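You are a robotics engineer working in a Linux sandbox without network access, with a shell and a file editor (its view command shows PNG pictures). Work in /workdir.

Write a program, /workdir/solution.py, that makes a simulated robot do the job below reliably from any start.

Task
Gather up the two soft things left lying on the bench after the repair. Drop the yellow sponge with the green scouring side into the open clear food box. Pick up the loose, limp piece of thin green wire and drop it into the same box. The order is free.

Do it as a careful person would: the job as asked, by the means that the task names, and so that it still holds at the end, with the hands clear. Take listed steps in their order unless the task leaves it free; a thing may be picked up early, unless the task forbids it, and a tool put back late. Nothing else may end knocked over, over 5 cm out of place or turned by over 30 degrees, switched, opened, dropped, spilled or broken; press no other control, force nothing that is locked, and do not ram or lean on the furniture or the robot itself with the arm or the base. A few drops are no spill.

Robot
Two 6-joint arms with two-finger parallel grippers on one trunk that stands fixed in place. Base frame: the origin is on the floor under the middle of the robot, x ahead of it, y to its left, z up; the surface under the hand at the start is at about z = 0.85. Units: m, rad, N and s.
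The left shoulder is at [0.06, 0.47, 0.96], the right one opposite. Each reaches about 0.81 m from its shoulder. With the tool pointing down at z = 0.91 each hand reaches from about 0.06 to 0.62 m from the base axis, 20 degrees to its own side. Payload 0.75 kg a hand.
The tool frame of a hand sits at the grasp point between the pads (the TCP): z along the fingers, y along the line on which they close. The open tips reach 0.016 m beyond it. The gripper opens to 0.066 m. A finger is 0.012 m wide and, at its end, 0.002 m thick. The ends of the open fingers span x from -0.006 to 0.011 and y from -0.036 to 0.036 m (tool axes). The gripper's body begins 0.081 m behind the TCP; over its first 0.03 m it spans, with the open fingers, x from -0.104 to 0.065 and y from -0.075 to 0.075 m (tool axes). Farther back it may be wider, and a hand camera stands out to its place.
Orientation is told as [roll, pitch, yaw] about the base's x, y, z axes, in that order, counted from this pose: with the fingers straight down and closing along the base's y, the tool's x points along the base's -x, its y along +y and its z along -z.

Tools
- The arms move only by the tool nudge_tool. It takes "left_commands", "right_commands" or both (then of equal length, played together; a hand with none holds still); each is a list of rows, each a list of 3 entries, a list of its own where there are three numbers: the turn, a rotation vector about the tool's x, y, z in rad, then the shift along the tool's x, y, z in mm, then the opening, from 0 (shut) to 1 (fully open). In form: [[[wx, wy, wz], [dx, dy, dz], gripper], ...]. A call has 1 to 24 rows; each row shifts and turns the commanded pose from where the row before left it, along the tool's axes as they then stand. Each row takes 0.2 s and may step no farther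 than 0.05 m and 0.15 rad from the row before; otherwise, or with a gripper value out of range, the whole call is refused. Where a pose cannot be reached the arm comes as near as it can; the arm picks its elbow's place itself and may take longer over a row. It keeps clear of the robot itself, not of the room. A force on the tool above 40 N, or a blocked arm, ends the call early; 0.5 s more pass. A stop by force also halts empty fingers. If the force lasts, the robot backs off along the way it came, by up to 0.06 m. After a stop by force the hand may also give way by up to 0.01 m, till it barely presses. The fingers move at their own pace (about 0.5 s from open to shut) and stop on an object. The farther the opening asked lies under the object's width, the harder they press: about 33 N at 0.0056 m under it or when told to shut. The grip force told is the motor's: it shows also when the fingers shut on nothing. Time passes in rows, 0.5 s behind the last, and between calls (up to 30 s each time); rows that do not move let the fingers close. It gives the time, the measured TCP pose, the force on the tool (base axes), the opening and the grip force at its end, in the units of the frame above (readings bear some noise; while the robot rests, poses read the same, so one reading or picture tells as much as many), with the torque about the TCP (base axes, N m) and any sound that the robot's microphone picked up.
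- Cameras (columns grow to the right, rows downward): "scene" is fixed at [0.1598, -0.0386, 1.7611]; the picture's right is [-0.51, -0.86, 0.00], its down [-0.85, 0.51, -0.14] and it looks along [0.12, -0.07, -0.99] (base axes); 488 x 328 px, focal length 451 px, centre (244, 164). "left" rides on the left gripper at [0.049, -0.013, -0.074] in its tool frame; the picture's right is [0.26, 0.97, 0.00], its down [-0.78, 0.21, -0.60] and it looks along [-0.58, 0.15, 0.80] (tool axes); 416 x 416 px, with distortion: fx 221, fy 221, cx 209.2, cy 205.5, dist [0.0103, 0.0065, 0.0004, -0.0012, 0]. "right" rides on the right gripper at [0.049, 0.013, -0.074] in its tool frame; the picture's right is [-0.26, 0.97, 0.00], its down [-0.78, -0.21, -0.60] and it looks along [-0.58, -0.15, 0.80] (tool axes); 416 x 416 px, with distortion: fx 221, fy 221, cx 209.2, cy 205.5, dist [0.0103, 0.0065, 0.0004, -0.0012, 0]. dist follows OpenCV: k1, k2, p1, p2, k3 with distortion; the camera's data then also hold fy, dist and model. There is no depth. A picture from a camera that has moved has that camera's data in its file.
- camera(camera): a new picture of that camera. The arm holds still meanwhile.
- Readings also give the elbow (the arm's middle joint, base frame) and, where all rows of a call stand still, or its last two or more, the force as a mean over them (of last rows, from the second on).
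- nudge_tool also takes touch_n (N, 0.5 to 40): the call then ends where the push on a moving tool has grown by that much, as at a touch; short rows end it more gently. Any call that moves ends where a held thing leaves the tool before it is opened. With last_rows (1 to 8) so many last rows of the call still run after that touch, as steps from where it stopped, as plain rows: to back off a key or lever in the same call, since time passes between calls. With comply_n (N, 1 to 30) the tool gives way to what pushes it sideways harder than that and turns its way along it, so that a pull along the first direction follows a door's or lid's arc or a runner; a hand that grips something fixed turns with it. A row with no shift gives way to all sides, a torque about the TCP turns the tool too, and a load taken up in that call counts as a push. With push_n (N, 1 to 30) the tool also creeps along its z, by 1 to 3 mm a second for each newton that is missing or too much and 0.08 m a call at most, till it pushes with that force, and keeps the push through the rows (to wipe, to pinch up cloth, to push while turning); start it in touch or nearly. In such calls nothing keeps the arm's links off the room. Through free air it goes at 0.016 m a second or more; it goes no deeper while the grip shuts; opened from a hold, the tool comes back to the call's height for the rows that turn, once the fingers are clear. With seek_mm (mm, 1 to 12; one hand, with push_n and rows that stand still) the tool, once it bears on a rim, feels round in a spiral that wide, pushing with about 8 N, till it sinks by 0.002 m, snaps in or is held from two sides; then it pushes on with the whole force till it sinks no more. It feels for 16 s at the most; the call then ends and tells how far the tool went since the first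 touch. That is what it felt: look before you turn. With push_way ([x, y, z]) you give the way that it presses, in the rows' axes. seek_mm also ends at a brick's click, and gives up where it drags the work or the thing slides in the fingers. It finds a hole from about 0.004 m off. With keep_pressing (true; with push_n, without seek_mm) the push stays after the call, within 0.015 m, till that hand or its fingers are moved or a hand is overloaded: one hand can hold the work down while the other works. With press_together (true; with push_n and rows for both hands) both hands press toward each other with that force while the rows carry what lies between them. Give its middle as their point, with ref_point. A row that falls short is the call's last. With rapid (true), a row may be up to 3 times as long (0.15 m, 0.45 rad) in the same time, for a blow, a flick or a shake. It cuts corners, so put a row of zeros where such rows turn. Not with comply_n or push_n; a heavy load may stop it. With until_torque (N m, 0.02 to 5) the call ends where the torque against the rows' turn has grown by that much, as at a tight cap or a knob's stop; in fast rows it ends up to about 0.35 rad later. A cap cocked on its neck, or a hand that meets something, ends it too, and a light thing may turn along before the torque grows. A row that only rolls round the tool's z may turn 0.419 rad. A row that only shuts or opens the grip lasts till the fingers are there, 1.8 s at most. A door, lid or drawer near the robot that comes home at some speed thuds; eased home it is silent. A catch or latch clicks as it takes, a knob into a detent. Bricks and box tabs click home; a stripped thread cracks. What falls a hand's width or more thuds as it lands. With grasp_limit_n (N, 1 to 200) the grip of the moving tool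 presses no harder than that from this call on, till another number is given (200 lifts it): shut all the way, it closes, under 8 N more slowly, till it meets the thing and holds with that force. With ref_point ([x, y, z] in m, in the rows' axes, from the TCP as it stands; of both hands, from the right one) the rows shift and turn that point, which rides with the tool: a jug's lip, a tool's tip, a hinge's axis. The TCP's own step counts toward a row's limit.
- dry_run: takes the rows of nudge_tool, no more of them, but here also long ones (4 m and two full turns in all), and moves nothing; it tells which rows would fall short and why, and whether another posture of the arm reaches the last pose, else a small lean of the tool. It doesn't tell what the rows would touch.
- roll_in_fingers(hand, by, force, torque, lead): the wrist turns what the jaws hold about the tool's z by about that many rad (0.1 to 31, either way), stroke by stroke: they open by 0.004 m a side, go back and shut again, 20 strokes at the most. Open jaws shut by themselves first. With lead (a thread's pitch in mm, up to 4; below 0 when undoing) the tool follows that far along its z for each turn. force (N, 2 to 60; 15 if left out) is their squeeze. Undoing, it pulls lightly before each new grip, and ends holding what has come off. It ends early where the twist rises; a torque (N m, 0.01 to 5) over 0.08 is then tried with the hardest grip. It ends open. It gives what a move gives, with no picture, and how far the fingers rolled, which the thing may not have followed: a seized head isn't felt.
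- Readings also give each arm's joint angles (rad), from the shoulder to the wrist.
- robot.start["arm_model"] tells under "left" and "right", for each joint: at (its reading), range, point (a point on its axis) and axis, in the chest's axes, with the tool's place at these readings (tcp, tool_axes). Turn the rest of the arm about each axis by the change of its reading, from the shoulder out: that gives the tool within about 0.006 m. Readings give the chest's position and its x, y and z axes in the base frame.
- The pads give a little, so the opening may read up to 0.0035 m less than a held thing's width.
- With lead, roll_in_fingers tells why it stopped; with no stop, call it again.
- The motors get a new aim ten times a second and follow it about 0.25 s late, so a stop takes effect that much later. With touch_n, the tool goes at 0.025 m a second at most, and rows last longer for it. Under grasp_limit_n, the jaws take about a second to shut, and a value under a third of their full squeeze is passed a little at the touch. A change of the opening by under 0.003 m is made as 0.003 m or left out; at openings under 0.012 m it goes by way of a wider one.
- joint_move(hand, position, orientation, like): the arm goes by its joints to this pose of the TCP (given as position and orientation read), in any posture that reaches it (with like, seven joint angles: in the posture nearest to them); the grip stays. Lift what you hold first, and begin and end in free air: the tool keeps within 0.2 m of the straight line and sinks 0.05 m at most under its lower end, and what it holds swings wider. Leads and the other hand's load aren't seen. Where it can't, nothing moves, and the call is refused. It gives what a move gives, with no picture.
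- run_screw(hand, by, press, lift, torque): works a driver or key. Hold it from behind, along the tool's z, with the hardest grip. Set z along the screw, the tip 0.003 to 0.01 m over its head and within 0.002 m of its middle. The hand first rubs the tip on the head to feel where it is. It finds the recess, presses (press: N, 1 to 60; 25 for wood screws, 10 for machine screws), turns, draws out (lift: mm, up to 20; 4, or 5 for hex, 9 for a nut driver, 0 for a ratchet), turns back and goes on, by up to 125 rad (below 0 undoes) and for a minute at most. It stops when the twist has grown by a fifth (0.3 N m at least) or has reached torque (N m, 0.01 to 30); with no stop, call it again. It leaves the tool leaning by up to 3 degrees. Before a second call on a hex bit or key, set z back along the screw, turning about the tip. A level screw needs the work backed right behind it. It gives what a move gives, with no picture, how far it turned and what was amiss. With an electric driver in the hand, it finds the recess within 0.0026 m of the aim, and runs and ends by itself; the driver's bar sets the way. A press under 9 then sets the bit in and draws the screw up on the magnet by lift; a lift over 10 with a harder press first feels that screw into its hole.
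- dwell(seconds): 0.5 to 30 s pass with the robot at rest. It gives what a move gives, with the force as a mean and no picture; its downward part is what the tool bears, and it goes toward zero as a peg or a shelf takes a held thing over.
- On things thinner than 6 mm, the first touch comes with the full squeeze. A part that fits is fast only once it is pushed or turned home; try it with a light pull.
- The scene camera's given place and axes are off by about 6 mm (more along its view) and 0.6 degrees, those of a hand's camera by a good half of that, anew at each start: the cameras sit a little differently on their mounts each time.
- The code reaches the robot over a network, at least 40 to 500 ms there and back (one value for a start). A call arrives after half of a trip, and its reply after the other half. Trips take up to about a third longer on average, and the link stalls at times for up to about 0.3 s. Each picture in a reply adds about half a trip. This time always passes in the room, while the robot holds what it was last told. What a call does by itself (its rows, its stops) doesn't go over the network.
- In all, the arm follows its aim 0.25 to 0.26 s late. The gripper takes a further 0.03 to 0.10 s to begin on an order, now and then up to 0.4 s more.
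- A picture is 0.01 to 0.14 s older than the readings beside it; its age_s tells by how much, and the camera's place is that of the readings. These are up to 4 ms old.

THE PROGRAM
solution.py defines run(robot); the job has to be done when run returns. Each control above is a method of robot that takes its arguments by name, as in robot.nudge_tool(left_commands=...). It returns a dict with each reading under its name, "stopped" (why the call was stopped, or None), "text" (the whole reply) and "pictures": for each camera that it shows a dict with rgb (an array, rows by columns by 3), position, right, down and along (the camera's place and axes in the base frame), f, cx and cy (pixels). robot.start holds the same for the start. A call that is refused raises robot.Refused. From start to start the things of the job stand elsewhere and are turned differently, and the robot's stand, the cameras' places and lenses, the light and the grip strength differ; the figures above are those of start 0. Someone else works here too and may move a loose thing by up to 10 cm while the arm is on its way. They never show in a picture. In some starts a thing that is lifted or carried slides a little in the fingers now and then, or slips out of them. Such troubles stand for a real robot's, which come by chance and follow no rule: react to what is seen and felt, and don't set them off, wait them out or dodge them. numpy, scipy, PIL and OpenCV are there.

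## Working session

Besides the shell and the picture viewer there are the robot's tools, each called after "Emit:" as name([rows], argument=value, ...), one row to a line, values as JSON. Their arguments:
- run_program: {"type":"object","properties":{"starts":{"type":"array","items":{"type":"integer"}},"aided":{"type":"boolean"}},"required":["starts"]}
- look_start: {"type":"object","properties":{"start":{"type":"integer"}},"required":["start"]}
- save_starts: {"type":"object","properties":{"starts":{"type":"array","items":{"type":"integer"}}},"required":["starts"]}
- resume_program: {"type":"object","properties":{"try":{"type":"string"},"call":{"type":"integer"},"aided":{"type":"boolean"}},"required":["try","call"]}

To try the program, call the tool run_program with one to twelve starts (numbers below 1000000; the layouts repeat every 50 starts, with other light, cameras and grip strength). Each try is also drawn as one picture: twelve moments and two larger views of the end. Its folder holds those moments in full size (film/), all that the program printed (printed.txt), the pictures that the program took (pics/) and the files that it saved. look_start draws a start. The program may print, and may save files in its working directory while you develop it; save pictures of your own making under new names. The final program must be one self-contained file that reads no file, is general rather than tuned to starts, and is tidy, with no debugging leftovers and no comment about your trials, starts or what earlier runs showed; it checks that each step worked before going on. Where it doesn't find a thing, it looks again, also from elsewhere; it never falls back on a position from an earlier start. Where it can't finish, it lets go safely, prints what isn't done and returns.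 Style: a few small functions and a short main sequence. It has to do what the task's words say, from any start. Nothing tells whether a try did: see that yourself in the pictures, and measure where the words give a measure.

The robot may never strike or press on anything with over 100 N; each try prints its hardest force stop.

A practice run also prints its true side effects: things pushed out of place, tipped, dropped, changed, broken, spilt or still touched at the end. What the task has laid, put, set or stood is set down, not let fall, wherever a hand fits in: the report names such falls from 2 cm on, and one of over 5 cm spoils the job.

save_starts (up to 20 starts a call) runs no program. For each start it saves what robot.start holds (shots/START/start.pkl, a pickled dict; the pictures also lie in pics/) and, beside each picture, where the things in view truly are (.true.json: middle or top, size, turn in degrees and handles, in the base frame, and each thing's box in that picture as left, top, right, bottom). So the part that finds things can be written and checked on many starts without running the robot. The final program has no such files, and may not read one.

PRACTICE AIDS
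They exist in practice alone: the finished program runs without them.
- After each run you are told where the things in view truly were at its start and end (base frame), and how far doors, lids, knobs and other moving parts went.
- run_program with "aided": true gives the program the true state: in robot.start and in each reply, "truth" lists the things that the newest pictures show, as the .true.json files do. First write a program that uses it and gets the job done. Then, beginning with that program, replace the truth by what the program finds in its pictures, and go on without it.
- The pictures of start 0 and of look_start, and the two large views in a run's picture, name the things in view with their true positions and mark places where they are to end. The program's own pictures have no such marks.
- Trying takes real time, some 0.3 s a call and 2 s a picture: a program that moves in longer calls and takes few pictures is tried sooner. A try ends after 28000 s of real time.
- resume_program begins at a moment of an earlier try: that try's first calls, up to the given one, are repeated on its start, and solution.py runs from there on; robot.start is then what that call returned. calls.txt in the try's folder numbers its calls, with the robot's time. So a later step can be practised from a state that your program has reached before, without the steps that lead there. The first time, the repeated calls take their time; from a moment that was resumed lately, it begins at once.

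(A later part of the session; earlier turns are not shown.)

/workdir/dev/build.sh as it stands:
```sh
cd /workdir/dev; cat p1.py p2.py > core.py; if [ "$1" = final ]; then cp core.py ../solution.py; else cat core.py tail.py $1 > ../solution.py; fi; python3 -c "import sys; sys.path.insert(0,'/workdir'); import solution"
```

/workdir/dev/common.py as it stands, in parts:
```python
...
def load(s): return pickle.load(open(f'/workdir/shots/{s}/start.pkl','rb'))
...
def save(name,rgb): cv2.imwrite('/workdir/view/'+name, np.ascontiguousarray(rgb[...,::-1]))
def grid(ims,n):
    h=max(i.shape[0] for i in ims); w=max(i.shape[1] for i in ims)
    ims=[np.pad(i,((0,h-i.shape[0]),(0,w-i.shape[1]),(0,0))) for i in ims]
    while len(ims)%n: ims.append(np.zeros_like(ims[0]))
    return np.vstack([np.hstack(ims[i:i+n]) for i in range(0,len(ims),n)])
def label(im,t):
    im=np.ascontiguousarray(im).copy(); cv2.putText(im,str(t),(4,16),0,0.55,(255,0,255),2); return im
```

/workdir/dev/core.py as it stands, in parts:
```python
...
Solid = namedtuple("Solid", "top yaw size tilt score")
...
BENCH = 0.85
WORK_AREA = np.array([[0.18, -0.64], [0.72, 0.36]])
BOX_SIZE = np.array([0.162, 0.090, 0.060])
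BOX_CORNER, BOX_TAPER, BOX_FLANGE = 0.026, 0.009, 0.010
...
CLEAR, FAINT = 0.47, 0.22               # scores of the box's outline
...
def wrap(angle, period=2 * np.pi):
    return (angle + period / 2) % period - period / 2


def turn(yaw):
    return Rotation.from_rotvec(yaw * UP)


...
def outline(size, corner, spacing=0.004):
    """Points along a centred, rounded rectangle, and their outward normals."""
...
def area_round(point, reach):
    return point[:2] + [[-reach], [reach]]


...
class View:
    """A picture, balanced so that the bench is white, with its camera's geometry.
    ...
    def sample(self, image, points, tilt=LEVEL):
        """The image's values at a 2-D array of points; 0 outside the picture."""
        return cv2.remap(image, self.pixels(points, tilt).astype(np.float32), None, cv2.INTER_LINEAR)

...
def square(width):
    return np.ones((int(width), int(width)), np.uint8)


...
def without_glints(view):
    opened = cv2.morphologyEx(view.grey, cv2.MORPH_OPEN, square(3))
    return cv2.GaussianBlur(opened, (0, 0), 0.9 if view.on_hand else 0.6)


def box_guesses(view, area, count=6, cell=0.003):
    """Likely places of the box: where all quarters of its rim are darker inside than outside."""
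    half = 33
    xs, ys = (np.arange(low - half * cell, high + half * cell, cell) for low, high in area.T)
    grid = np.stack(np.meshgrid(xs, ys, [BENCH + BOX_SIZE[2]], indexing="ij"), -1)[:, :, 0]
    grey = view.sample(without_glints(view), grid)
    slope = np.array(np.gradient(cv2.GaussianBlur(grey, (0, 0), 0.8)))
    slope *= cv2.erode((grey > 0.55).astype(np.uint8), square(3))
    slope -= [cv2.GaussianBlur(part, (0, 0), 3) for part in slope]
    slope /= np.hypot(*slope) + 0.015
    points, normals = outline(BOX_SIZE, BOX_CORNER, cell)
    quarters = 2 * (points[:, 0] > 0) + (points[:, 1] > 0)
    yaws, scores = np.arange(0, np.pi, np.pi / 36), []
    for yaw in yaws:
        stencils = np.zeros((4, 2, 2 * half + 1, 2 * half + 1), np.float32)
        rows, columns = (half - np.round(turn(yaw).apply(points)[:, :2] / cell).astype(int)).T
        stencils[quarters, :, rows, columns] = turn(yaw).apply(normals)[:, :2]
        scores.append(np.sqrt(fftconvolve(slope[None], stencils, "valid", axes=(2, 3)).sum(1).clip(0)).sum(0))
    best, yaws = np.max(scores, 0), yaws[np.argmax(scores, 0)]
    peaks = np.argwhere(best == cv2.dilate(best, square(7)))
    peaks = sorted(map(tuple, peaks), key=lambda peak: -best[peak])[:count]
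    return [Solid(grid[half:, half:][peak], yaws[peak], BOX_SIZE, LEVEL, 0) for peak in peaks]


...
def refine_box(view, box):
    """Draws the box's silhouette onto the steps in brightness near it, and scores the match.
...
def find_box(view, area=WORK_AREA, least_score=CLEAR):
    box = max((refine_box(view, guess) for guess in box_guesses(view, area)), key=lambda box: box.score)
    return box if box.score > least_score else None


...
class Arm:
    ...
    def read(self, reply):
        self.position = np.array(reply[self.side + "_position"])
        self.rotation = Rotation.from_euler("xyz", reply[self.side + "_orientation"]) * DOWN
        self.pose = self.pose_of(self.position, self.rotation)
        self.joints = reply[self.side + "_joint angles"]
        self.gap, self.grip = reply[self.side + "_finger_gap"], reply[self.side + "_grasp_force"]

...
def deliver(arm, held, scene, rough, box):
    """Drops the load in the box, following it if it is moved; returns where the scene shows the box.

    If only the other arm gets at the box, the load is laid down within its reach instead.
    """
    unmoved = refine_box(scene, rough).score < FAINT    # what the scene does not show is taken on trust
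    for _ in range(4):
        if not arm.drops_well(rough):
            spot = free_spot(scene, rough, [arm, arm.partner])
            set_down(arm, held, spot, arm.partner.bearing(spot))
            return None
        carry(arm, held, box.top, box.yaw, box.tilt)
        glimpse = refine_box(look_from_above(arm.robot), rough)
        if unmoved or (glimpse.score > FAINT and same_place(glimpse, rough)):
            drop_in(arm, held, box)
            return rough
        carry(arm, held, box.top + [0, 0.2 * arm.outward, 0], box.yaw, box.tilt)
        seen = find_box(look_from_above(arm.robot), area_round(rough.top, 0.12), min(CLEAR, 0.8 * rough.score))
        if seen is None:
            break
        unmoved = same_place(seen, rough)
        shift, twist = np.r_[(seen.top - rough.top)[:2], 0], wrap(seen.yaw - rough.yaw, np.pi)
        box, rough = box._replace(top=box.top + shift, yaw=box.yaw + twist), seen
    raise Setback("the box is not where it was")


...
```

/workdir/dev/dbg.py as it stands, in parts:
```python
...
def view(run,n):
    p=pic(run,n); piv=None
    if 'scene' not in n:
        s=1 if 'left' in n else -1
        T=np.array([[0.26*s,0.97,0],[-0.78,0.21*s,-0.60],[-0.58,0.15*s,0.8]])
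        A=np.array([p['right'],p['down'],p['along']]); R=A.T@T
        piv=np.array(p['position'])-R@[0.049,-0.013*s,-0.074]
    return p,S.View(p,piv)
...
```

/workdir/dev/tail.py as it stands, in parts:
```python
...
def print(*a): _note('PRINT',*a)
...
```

View /workdir/view/a.png

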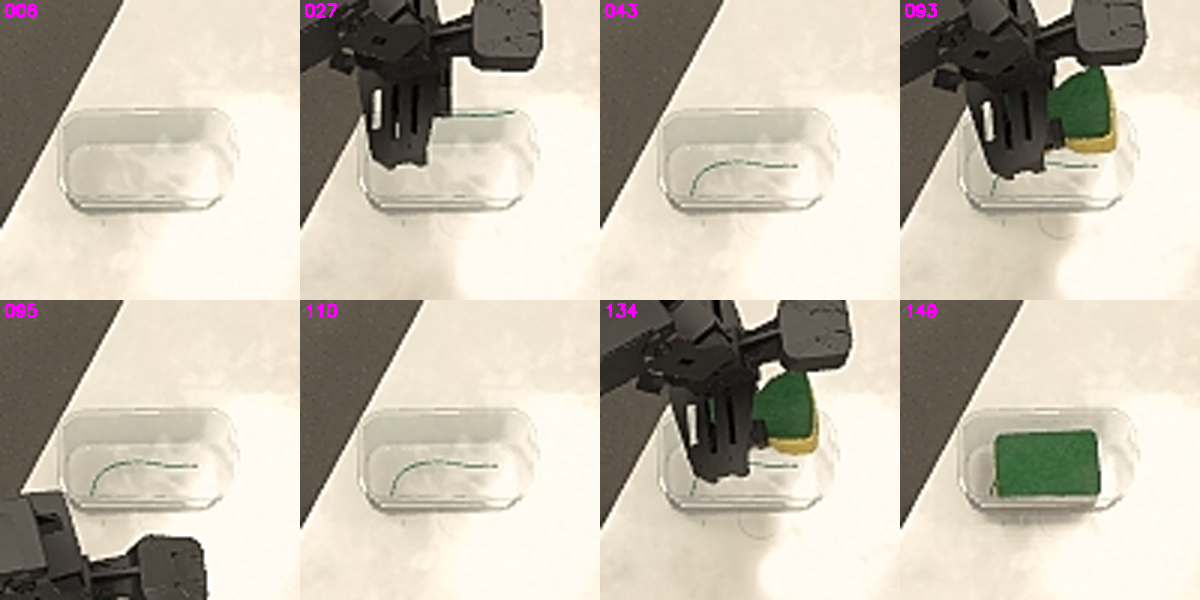

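```bash
cd /workdir/dev; cat common.py; cat bx.py | head -50; ls ../shots | wc -l; ls ../shots | head -5; ls ../shots/$(ls ../shots | head -1) ../shots/$(ls ../shots | head -1)/pics; nproc
```

```text
import pickle, json, numpy as np, cv2, os, glob
def load(s): return pickle.load(open(f'/workdir/shots/{s}/start.pkl','rb'))
def truth(s):
    T={}
    for c in ('scene','right','left'):
        for t in json.load(open(f'/workdir/shots/{s}/pics/000_{c}.true.json'))['things']:
            T.setdefault(t['name'],t)
    return T
def save(name,rgb): cv2.imwrite('/workdir/view/'+name, np.ascontiguousarray(rgb[...,::-1]))
def grid(ims,n):
    h=max(i.shape[0] for i in ims); w=max(i.shape[1] for i in ims)
    ims=[np.pad(i,((0,h-i.shape[0]),(0,w-i.shape[1]),(0,0))) for i in ims]
    while len(ims)%n: ims.append(np.zeros_like(ims[0]))
    return np.vstack([np.hstack(ims[i:i+n]) for i in range(0,len(ims),n)])
def label(im,t):
    im=np.ascontiguousarray(im).copy(); cv2.putText(im,str(t),(4,16),0,0.55,(255,0,255),2); return im
import sys; from common import *; import core as c
ims=[]
for a in sys.argv[1:]:
    run,idx=a.split(':'); log=pickle.load(open(glob.glob(f'/workdir/runs/{run}')[0]+'/log.pkl','rb'))
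    for i in map(int,idx.split(',')):
        e=log[i]; v=c.View(e['pic'],None if e['cam']=='scene' else np.array(e['read'][e['cam']+'_position']))
        im=np.clip((v.rgb-0.55)*400,0,255).astype(np.uint8); k=1.7; im=cv2.resize(im,None,fx=k,fy=k)
        for n,o in e.get('out',[]):
            if n=='find_box' and o:
                b=c.Solid(*o); p,_=c.box_silhouette(v,b)
                for q in v.pixels(p,b.tilt)[::3]: cv2.circle(im,tuple(int(x) for x in (q+.5)*k),1,(255,0,0),-1)
        ims.append(label(im[:480,100:600].copy(),f"{run} {i}"))
save('a.png',grid(ims,3))
35
0
1
10
11
12
../shots/0:
pics
start.pkl

../shots/0/pics:
000_left.json
000_left.png
000_left.true.json
000_right.json
000_right.png
000_right.true.json
000_scene.json
000_scene.png
000_scene.true.json
2
```

```bash
cd /workdir/dev; cat > g1.py <<'E'
from common import *
import core as S
def pic(p):
    j=json.load(open(p[:-4]+'.json')); j['rgb']=cv2.imread(p)[...,::-1].copy(); return j
out=[]
# dev logs: true pose known
for f in sorted(glob.glob('/workdir/runs/*/log.pkl')):
    run=f.split('/')[-2]
    if int(run[:3])<30: continue
    try: log=pickle.load(open(f,'rb'))
    except Exception: continue
    n=0; E=[]
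    for i,e in enumerate(log):
        if e['cam']!='scene' or 'deliver' in e['who'] or not e.get('truth'): continue
        t=[t for t in e['truth'] if t['name']=='food box']
        if t: E.append((f'{run}:{i}',e['pic'],np.array(t[0]['centre'][:2]),np.radians(t[0]['yaw'])))
    out+= E[:2]+E[2:][-1:]
print(len(out))
for d in sorted(glob.glob('/workdir/runs/0[456]*')):
    if os.path.exists(d+'/log.pkl') or int(d.split('/')[-1][:3]) not in (46,47,52,53,60): continue
    P=sorted(glob.glob(d+'/pics/*scene.png'))[1:]
    for p in (P[0],P[-1]):
        v=S.View(pic(p)); b=max((S.refine_box(v,g) for g in S.box_guesses(v,S.WORK_AREA,14)),key=lambda b:b.score)
        if b.score<0.55 and p is P[-1]: b=S.refine_box(v,b0)
        b0=b
        if b.score>0.5: out.append((d.split('/')[-1]+':'+os.path.basename(p)[:3],pic(p),b.top[:2],b.yaw))
        else: print('weak',p,b.score)
res=[]
for name,p,xy,yaw in out:
    v=S.View(p); b=S.refine_box(v,S.Solid(np.r_[xy,.91],yaw,S.BOX_SIZE,S.LEVEL,0))
    res.append((name,p,b.top,b.yaw,b.score))
pickle.dump(res,open('sceneset.pkl','wb')); print(len(res),np.percentile([r[4] for r in res],[0,1,5,25,50]))
E
time python3 g1.py
```

```text
441
weak /workdir/runs/047_start3138/pics/497_scene.png 0.42144626
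weak /workdir/runs/052_start7021/pics/096_scene.png 0.4558889
551 [0.         0.43255515 0.61970782 0.7950626  0.91734338]
real	2m18.617s
user	2m11.788s
sys	0m6.201s
```

```bash
cd /workdir/dev; cat > g2.py <<'E'
from common import *
import core as S, sys, time
from multiprocessing import Pool
D=[r for r in pickle.load(open('sceneset.pkl','rb')) if r[4]>0.4]
def near(g,top,yaw,d=0.012,a=0.2): return np.hypot(*(g.top-top)[:2])<d and abs(S.wrap(g.yaw-yaw,np.pi))<a
def one(r):
    name,p,top,yaw,sc=r
    G=S.box_guesses(S.View(p),S.WORK_AREA,40)
    return next((i for i,g in enumerate(G) if near(g,top,yaw)),99)
if __name__=='__main__':
    cv2.setNumThreads(1); t=time.time()
    with Pool(2) as P: R=np.array(P.map(one,D))
    print(len(R),{k:int((R==k).sum()) for k in np.unique(R)},time.time()-t)
    for r,k in zip(D,R):
        if k>=3: print(r[0],k,round(float(r[4]),2),end=' | ')
    pickle.dump(R,open('ranks.pkl','wb'))
E
python3 g2.py
```

```text
546 {np.int64(0): 530, np.int64(1): 4, np.int64(2): 2, np.int64(3): 1, np.int64(5): 2, np.int64(9): 1, np.int64(19): 1, np.int64(99): 5} 103.35703897476196
040_start130:18 99 0.81 | 041_start176:167 19 0.73 | 043_start160:0 99 0.82 | 043_start160:9 99 0.82 | 043_start160:18 99 0.8 | 043_start164:18 3 0.63 | 044_start183:19 99 0.69 | 046_start42:182 9 0.87 | 060_start8006:006 5 0.85 | 060_start8006:149 5 0.76 | 
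```

```bash
cd /workdir/dev; cat > g3.py <<'E'
from common import *
import core as S, sys
D=[r for r in pickle.load(open('sceneset.pkl','rb')) if r[4]>0.4]; R=pickle.load(open('ranks.pkl','rb'))
ims=[]
for (name,p,top,yaw,sc),k in zip(D,R):
    if k<2 or name in('043_start160:9','043_start160:18'): continue
    v=S.View(p); cell=.003; a=np.arange(-45,45)*cell
    g=np.stack(np.meshgrid(top[0]+a,top[1]+a,[.91],indexing='ij'),-1)[:,:,0]
    grey=v.sample(S.without_glints(v),g)
    slope=np.array(np.gradient(cv2.GaussianBlur(grey,(0,0),.8))); slope*=cv2.erode((grey>.55).astype(np.uint8),S.square(3))
    slope-=[cv2.GaussianBlur(q,(0,0),3) for q in slope]; slope/=np.hypot(*slope)+.015
    col=np.dstack([slope[0],slope[1],0*grey])*.5+.5
    rgb=np.dstack([v.sample(v.rgb[...,c].copy(),g) for c in range(3)])*.85
    ims.append(label(cv2.resize((np.hstack([rgb,col]).clip(0,1)*255).astype(np.uint8),None,fx=2.2,fy=2.2),f'{name} {k}'))
save('a.png',grid(ims,3))
E
python3 g3.py
```

```text
(no output)
```

View /workdir/view/a.png

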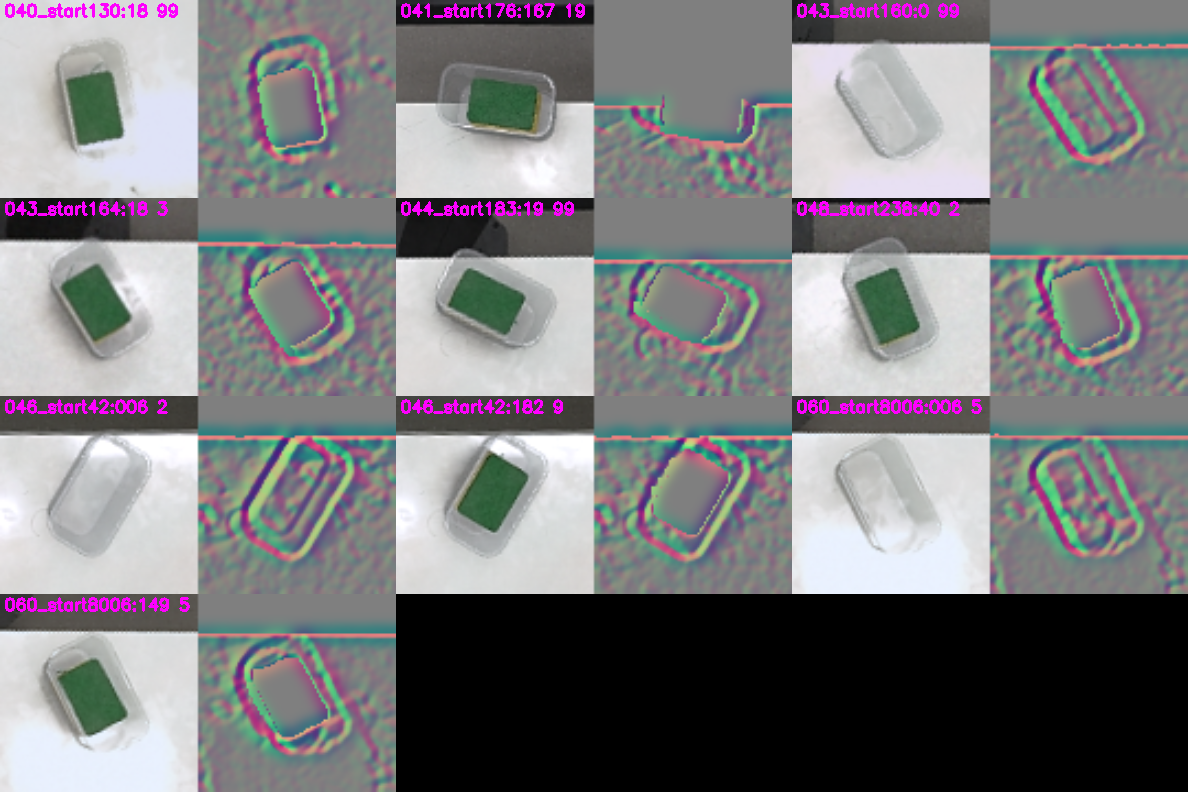

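```bash
cd /workdir/dev; cat > g4.py <<'E'
from common import *
import core as S, sys, time
from core import *
from multiprocessing import Pool
from scipy import fft
D=[r for r in pickle.load(open('sceneset.pkl','rb')) if r[4]>0.4]
cell=.003; half=33
points, normals = outline(BOX_SIZE, BOX_CORNER, cell)
quarters = 2 * (points[:, 0] > 0) + (points[:, 1] > 0)
YAWS=np.arange(0, np.pi, np.pi / 36); _F={}
def stencils(shape):
    if shape not in _F:
        L=[]
        for yaw in YAWS:
            st = np.zeros((4, 2, 2 * half + 1, 2 * half + 1), np.float32)
            rows, columns = (half - np.round(turn(yaw).apply(points)[:, :2] / cell).astype(int)).T
            st[quarters, :, rows, columns] = turn(yaw).apply(normals)[:, :2]; L.append(st)
        _F[shape]=fft.rfft2(np.array(L),shape)
    return _F[shape]
def slopes(grey,var):
    slope = np.array(np.gradient(cv2.GaussianBlur(grey, (0, 0), 0.8)))
    er,after,pre=var
    m=cv2.erode((grey > 0.55).astype(np.uint8), square(er))
    slope *= m
    if pre: slope /= 1+np.hypot(*slope)/pre
    slope -= [cv2.GaussianBlur(part, (0, 0), 3) for part in slope]
    if after: slope*=m
    slope /= np.hypot(*slope) + 0.015
    return slope
def scoremap(view,area,var):
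    xs, ys = (np.arange(low - half * cell, high + half * cell, cell) for low, high in area.T)
    grid = np.stack(np.meshgrid(xs, ys, [BENCH + BOX_SIZE[2]], indexing="ij"), -1)[:, :, 0]
    grey = view.sample(without_glints(view), grid); slope=slopes(grey,var)
    shape=tuple(fft.next_fast_len(n,True) for n in grey.shape)
    c=fft.irfft2((stencils(shape)*fft.rfft2(slope,shape)).sum(2),shape)[...,2*half:grey.shape[0],2*half:grey.shape[1]]
    sc=np.sqrt(c.clip(0)).sum(1); return sc,grid[half:,half:]
def rank(view,area,var,top,yaw):
    sc,grid=scoremap(view,area,var)
    best,yaws=sc.max(0),YAWS[sc.argmax(0)]
    peaks = np.argwhere(best == cv2.dilate(best, square(7)))
    peaks = sorted(map(tuple, peaks), key=lambda peak: -best[peak])[:40]
    ok=[np.hypot(*(grid[p]-top)[:2])<0.012 and abs(wrap(yaws[p]-yaw,np.pi))<0.2 for p in peaks]
    if not any(ok): return 99,0
    i=ok.index(True); other=[best[p] for p,o in zip(peaks,ok) if not o]
    return i,best[peaks[i]]/other[min(3,len(other)-1)]
VARS=eval(sys.argv[1]) if __name__=='__main__' else []
def one(r):
    name,p,top,yaw,sc=r; v=View(p)
    return [rank(v,WORK_AREA,var,top,yaw) for var in VARS]
if __name__=='__main__':
    cv2.setNumThreads(1); t=time.time()
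    with Pool(2) as P: R=np.array(P.map(one,D))
    for j,var in enumerate(VARS):
        r=R[:,j,0]; print(var,'not first',(r>0).sum(),'>=3',(r>=3).sum(),'>=6',(r>=6).sum(),'margin',np.round(np.percentile(R[:,j,1],[1,3,10,50]),2),[D[i][0] for i in np.flatnonzero(r>=6)])
    print(time.time()-t)
E
python3 g4.py "[(3,0,0),(5,0,0),(5,1,0),(3,1,0.02),(5,1,0.02),(3,0,0.02),(7,1,0)]"
```

```text
(3, 0, 0) not first 16 >=3 10 >=6 7 margin [0.91 1.11 1.27 1.54] ['040_start130:18', '041_start176:167', '043_start160:0', '043_start160:9', '043_start160:18', '044_start183:19', '046_start42:182']
(5, 0, 0) not first 7 >=3 4 >=6 4 margin [1.08 1.23 1.43 1.67] ['040_start130:18', '041_start176:167', '042_start209:35', '060_start8006:149']
(5, 1, 0) not first 8 >=3 3 >=6 3 margin [1.1  1.27 1.44 1.69] ['040_start130:18', '041_start176:167', '042_start209:35']
(3, 1, 0.02) not first 17 >=3 10 >=6 8 margin [0.   1.13 1.28 1.48] ['033_start55:0', '040_start130:18', '043_start160:18', '043_start164:18', '044_start183:19', '045_start201:19', '052_start7026:100', '060_start8006:149']
(5, 1, 0.02) not first 7 >=3 5 >=6 5 margin [1.13 1.26 1.35 1.54] ['040_start130:18', '041_start176:167', '042_start209:35', '043_start160:0', '060_start8006:149']
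(3, 0, 0.02) not first 21 >=3 12 >=6 10 margin [0.   1.12 1.28 1.49] ['033_start55:0', '034_start68:18', '040_start130:18', '042_start155:18', '044_start183:19', '045_start201:19', '048_start238:40', '046_start42:182', '053_start7025:097', '060_start8006:149']
(7, 1, 0) not first 3 >=3 1 >=6 1 margin [1.19 1.32 1.49 1.72] ['041_start176:167']
258.4856963157654
```

```bash
cd /workdir/dev; python3 g4.py "[(7,0,0),(9,1,0),(9,0,0),(11,1,0)]"; cat > g5.py <<'E'
from common import *
import core as S
out=[]
for f in sorted(glob.glob('/workdir/runs/*/log.pkl')):
    run=f.split('/')[-2]
    if int(run[:3])<39: continue
    try: log=pickle.load(open(f,'rb'))
    except Exception: continue
    E=[]
    for i,e in enumerate(log):
        if e['cam']=='scene' or not ('inspect' in e['who'] or 'search' in e['who']) or not e.get('truth'): continue
        t=[t for t in e['truth'] if t['name']=='food box']
        if not t: continue
        E.append((f'{run}:{i}','search' in e['who'],e['pic'],np.array(e['read'][e['cam']+'_position']),np.r_[t[0]['centre'][:2],.91],np.radians(t[0]['yaw'])))
    I=[e for e in E if not e[1]]; out+=I[:1]+I[1:][-1:]+[e for e in E if e[1]][:3]
print(len(out),sum(e[1] for e in out)); pickle.dump(out,open('handset.pkl','wb'))
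E
python3 g5.py
```

```text
(7, 0, 0) not first 10 >=3 4 >=6 4 margin [1.07 1.21 1.43 1.69] ['041_start176:167', '047_start2092:222', '047_start48:086', '060_start8000:094']
(9, 1, 0) not first 5 >=3 3 >=6 3 margin [1.16 1.28 1.49 1.75] ['041_start176:167', '047_start2092:222', '060_start8000:094']
(9, 0, 0) not first 13 >=3 8 >=6 5 margin [0.98 1.18 1.33 1.69] ['034_start50:32', '041_start176:167', '042_start151:19', '047_start2092:222', '060_start8000:094']
(11, 1, 0) not first 9 >=3 7 >=6 6 margin [1.   1.22 1.45 1.75] ['034_start50:32', '041_start176:167', '045_start200:22', '047_start2092:222', '060_start8000:094', '060_start8006:006']
140.70024275779724
263 47
```

```bash
cd /workdir/dev; cp p1.py p1_053.py; cp p2.py p2_053.py; python3 - <<'E'
s=open('p1.py').read()
old='''    slope *= cv2.erode((grey > 0.55).astype(np.uint8), square(3))
    slope -= [cv2.GaussianBlur(part, (0, 0), 3) for part in slope]
    slope /= np.hypot(*slope) + 0.015
'''
new='''    bright = cv2.erode((grey > 0.55).astype(np.uint8), square(7))
    slope -= [cv2.GaussianBlur(bright * part, (0, 0), 3) for part in slope]
    slope *= bright / (np.hypot(*slope) + 0.015)
'''
assert old in s; open('p1.py','w').write(s.replace(old,new))
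s=open('p2.py').read()
old='''    unmoved = refine_box(scene, rough).score < FAINT    # what the scene does not show is taken on trust
'''
new='''    shown = refine_box(scene, rough)
    unmoved = shown.score < FAINT       # what the scene does not show is taken on trust
    rough = rough if unmoved else shown
'''
assert old in s; open('p2.py','w').write(s.replace(old,new))
E
cat p1.py p2.py > core.py
cat > g6.py <<'E'
from common import *
import core as N, solution_053 as O, sys, time
from multiprocessing import Pool
def ok(b,top,yaw,d): return b is not None and np.hypot(*(b.top-top)[:2])<d and abs(N.wrap(b.yaw-yaw,np.pi))<0.15
def hand(e):
    name,search,p,pos,top,yaw=e; r=[]
    for S in (O,N):
        b=S.find_box(S.View(p,pos),S.WORK_AREA if search else S.area_round(top,0.04))
        r.append(0 if b is None else 1 if ok(b,top,yaw,0.035) else -1)
    return r
def scene(e):
    name,p,top,yaw,sc=e; r=[]
    for S in (O,N):
        b=S.find_box(S.View(p),least_score=S.FAINT)
        r.append(0 if b is None else 1 if ok(b,top,yaw,0.008) else -1)
    return r
if __name__=='__main__':
    cv2.setNumThreads(1)
    D=pickle.load(open('handset.pkl' if sys.argv[1]=='hand' else 'sceneset.pkl','rb'))
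    with Pool(2) as P: R=np.array(P.map(globals()[sys.argv[1]],D))
    for j in (0,1): print('old new'.split()[j],[(R[:,j]==k).sum() for k in (1,0,-1)])
    print([(e[0],e[1] if sys.argv[1]=='hand' else round(float(e[4]),2),r.tolist()) for e,r in zip(D,R) if r[0]!=r[1] or r[1]<0])
E
time python3 g6.py hand
```

```text
old [np.int64(215), np.int64(46), np.int64(2)]
new [np.int64(217), np.int64(44), np.int64(2)]
[('040_start116:20', False, [0, 1]), ('041_start159:32', True, [0, 1]), ('048_start307:1', True, [-1, -1]), ('048_start307:6', True, [-1, -1])]
real	2m9.044s
user	4m7.104s
sys	0m0.501s
```

```bash
cd /workdir/dev; time timeout 570 python3 g6.py scene
```

```text
old [np.int64(546), np.int64(2), np.int64(3)]
new [np.int64(546), np.int64(1), np.int64(4)]
[('032_start9:30', 0.11, [-1, -1]), ('040_start106:18', 0.28, [-1, -1]), ('041_start176:167', 0.73, [0, -1]), ('051_start318:10', 0.11, [-1, -1])]
real	5m36.233s
user	10m52.787s
sys	0m0.834s
```

```bash
cd /workdir/dev; python3 f2.py | cut -c1-110; python3 - <<'E'
from common import *
import core as S
for e in pickle.load(open('handset.pkl','rb')):
    if e[0] in('048_start307:1','048_start307:6'):
        b=S.find_box(S.View(e[2],e[3])); print(e[0],np.round(e[3],3),'true',e[4],np.degrees(e[5])%180,'seen',np.round(b.top,3),np.degrees(b.yaw)%180,b.score,np.degrees(b.tilt.as_rotvec()))
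E
python3 summ.py 048_start307
```

```text
006_scene.png true-> (424,35,27) 0.85 | guesses (466,-286,9) 0.19 ; (503,-280,10) -0.04 ; (424,35,27) 0.85 ; (
027_scene.png true-> (423,34,26) 0.64 | guesses (466,-286,8) 0.20 ; (423,34,26) 0.64 ; (504,-280,9) -0.02 ; (5
043_scene.png true-> (424,35,27) 0.86 | guesses (466,-286,9) 0.21 ; (485,-283,8) 0.11 ; (455,-48,116) 0.20 ; (
093_scene.png true-> (424,35,27) 0.56 | guesses (424,34,27) 0.56 ; (482,-73,121) 0.20 ; (539,-3,30) -0.12 ; (4
095_scene.png true-> (424,35,27) 0.83 | guesses (424,35,27) 0.83 ; (455,-48,117) 0.26 ; (430,-2,116) 0.26 ; (4
110_scene.png true-> (424,35,27) 0.86 | guesses (470,-273,19) 0.25 ; (506,-260,20) 0.10 ; (424,35,27) 0.86 ; (
134_scene.png true-> (424,35,27) 0.51 | guesses (424,35,27) 0.51 ; (472,-40,27) 0.17 ; (539,-4,30) -0.11 ; (43
149_scene.png true-> (424,35,27) 0.76 | guesses (424,35,27) 0.76 ; (432,26,42) 0.35 ; (425,35,27) 0.74 ; (419,
048_start307:1 [ 0.289 -0.468  1.041] true [ 0.443 -0.02   0.91 ] 74.0 seen [ 0.721 -0.598  0.91 ] 2.102045266127135 0.47791815 [-1.28736434 -1.34218862  0.        ]
048_start307:6 [ 0.272 -0.441  1.041] true [ 0.443 -0.02   0.91 ] 74.0 seen [ 0.727 -0.602  0.91 ] 4.076231843989319 0.5514472 [-2.47352894 -1.37431295  0.        ]
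048_start307 t=146.9 g[-1, 18, 5] s[9, 0, 22] | [] MODE nobox s [20.3] the box is not where it was s s s s g Win s s s s s e g Sin s s s s
```

```bash
cd /workdir/dev; python3 - <<'E'
from common import *
import core as S,time
def pic(p):
    j=json.load(open(p[:-4]+'.json')); j['rgb']=cv2.imread(p)[...,::-1]; return j
for p in sorted(glob.glob('/workdir/runs/060_start8006/pics/*scene.png'))[1:]:
    v=S.View(pic(p)); t=time.time(); G=S.box_guesses(v,S.WORK_AREA,20); t1=time.time()
    sc=[S.refine_box(v,g).score for g in G]; print(os.path.basename(p),[i for i,s in enumerate(sc) if s>.47],round(t1-t,2),round((time.time()-t1)/20,3))
E
```

```text
006_scene.png [2] 0.41 0.032
027_scene.png [1] 0.45 0.031
043_scene.png [3] 0.47 0.036
093_scene.png [0] 0.44 0.036
095_scene.png [0] 0.44 0.039
110_scene.png [2] 0.47 0.039
134_scene.png [0] 0.45 0.04
149_scene.png [0, 2] 0.54 0.037
```

```bash
cd /workdir/dev; sh build.sh final; diff ../solution.py solution_053.py
```

```text
246,248c246,248
<     bright = cv2.erode((grey > 0.55).astype(np.uint8), square(7))
<     slope -= [cv2.GaussianBlur(bright * part, (0, 0), 3) for part in slope]
<     slope *= bright / (np.hypot(*slope) + 0.015)
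---
>     slope *= cv2.erode((grey > 0.55).astype(np.uint8), square(3))
>     slope -= [cv2.GaussianBlur(part, (0, 0), 3) for part in slope]
>     slope /= np.hypot(*slope) + 0.015
906,908c906
<     shown = refine_box(scene, rough)
<     unmoved = shown.score < FAINT       # what the scene does not show is taken on trust
<     rough = rough if unmoved else shown
---
>     unmoved = refine_box(scene, rough).score < FAINT    # what the scene does not show is taken on trust
```

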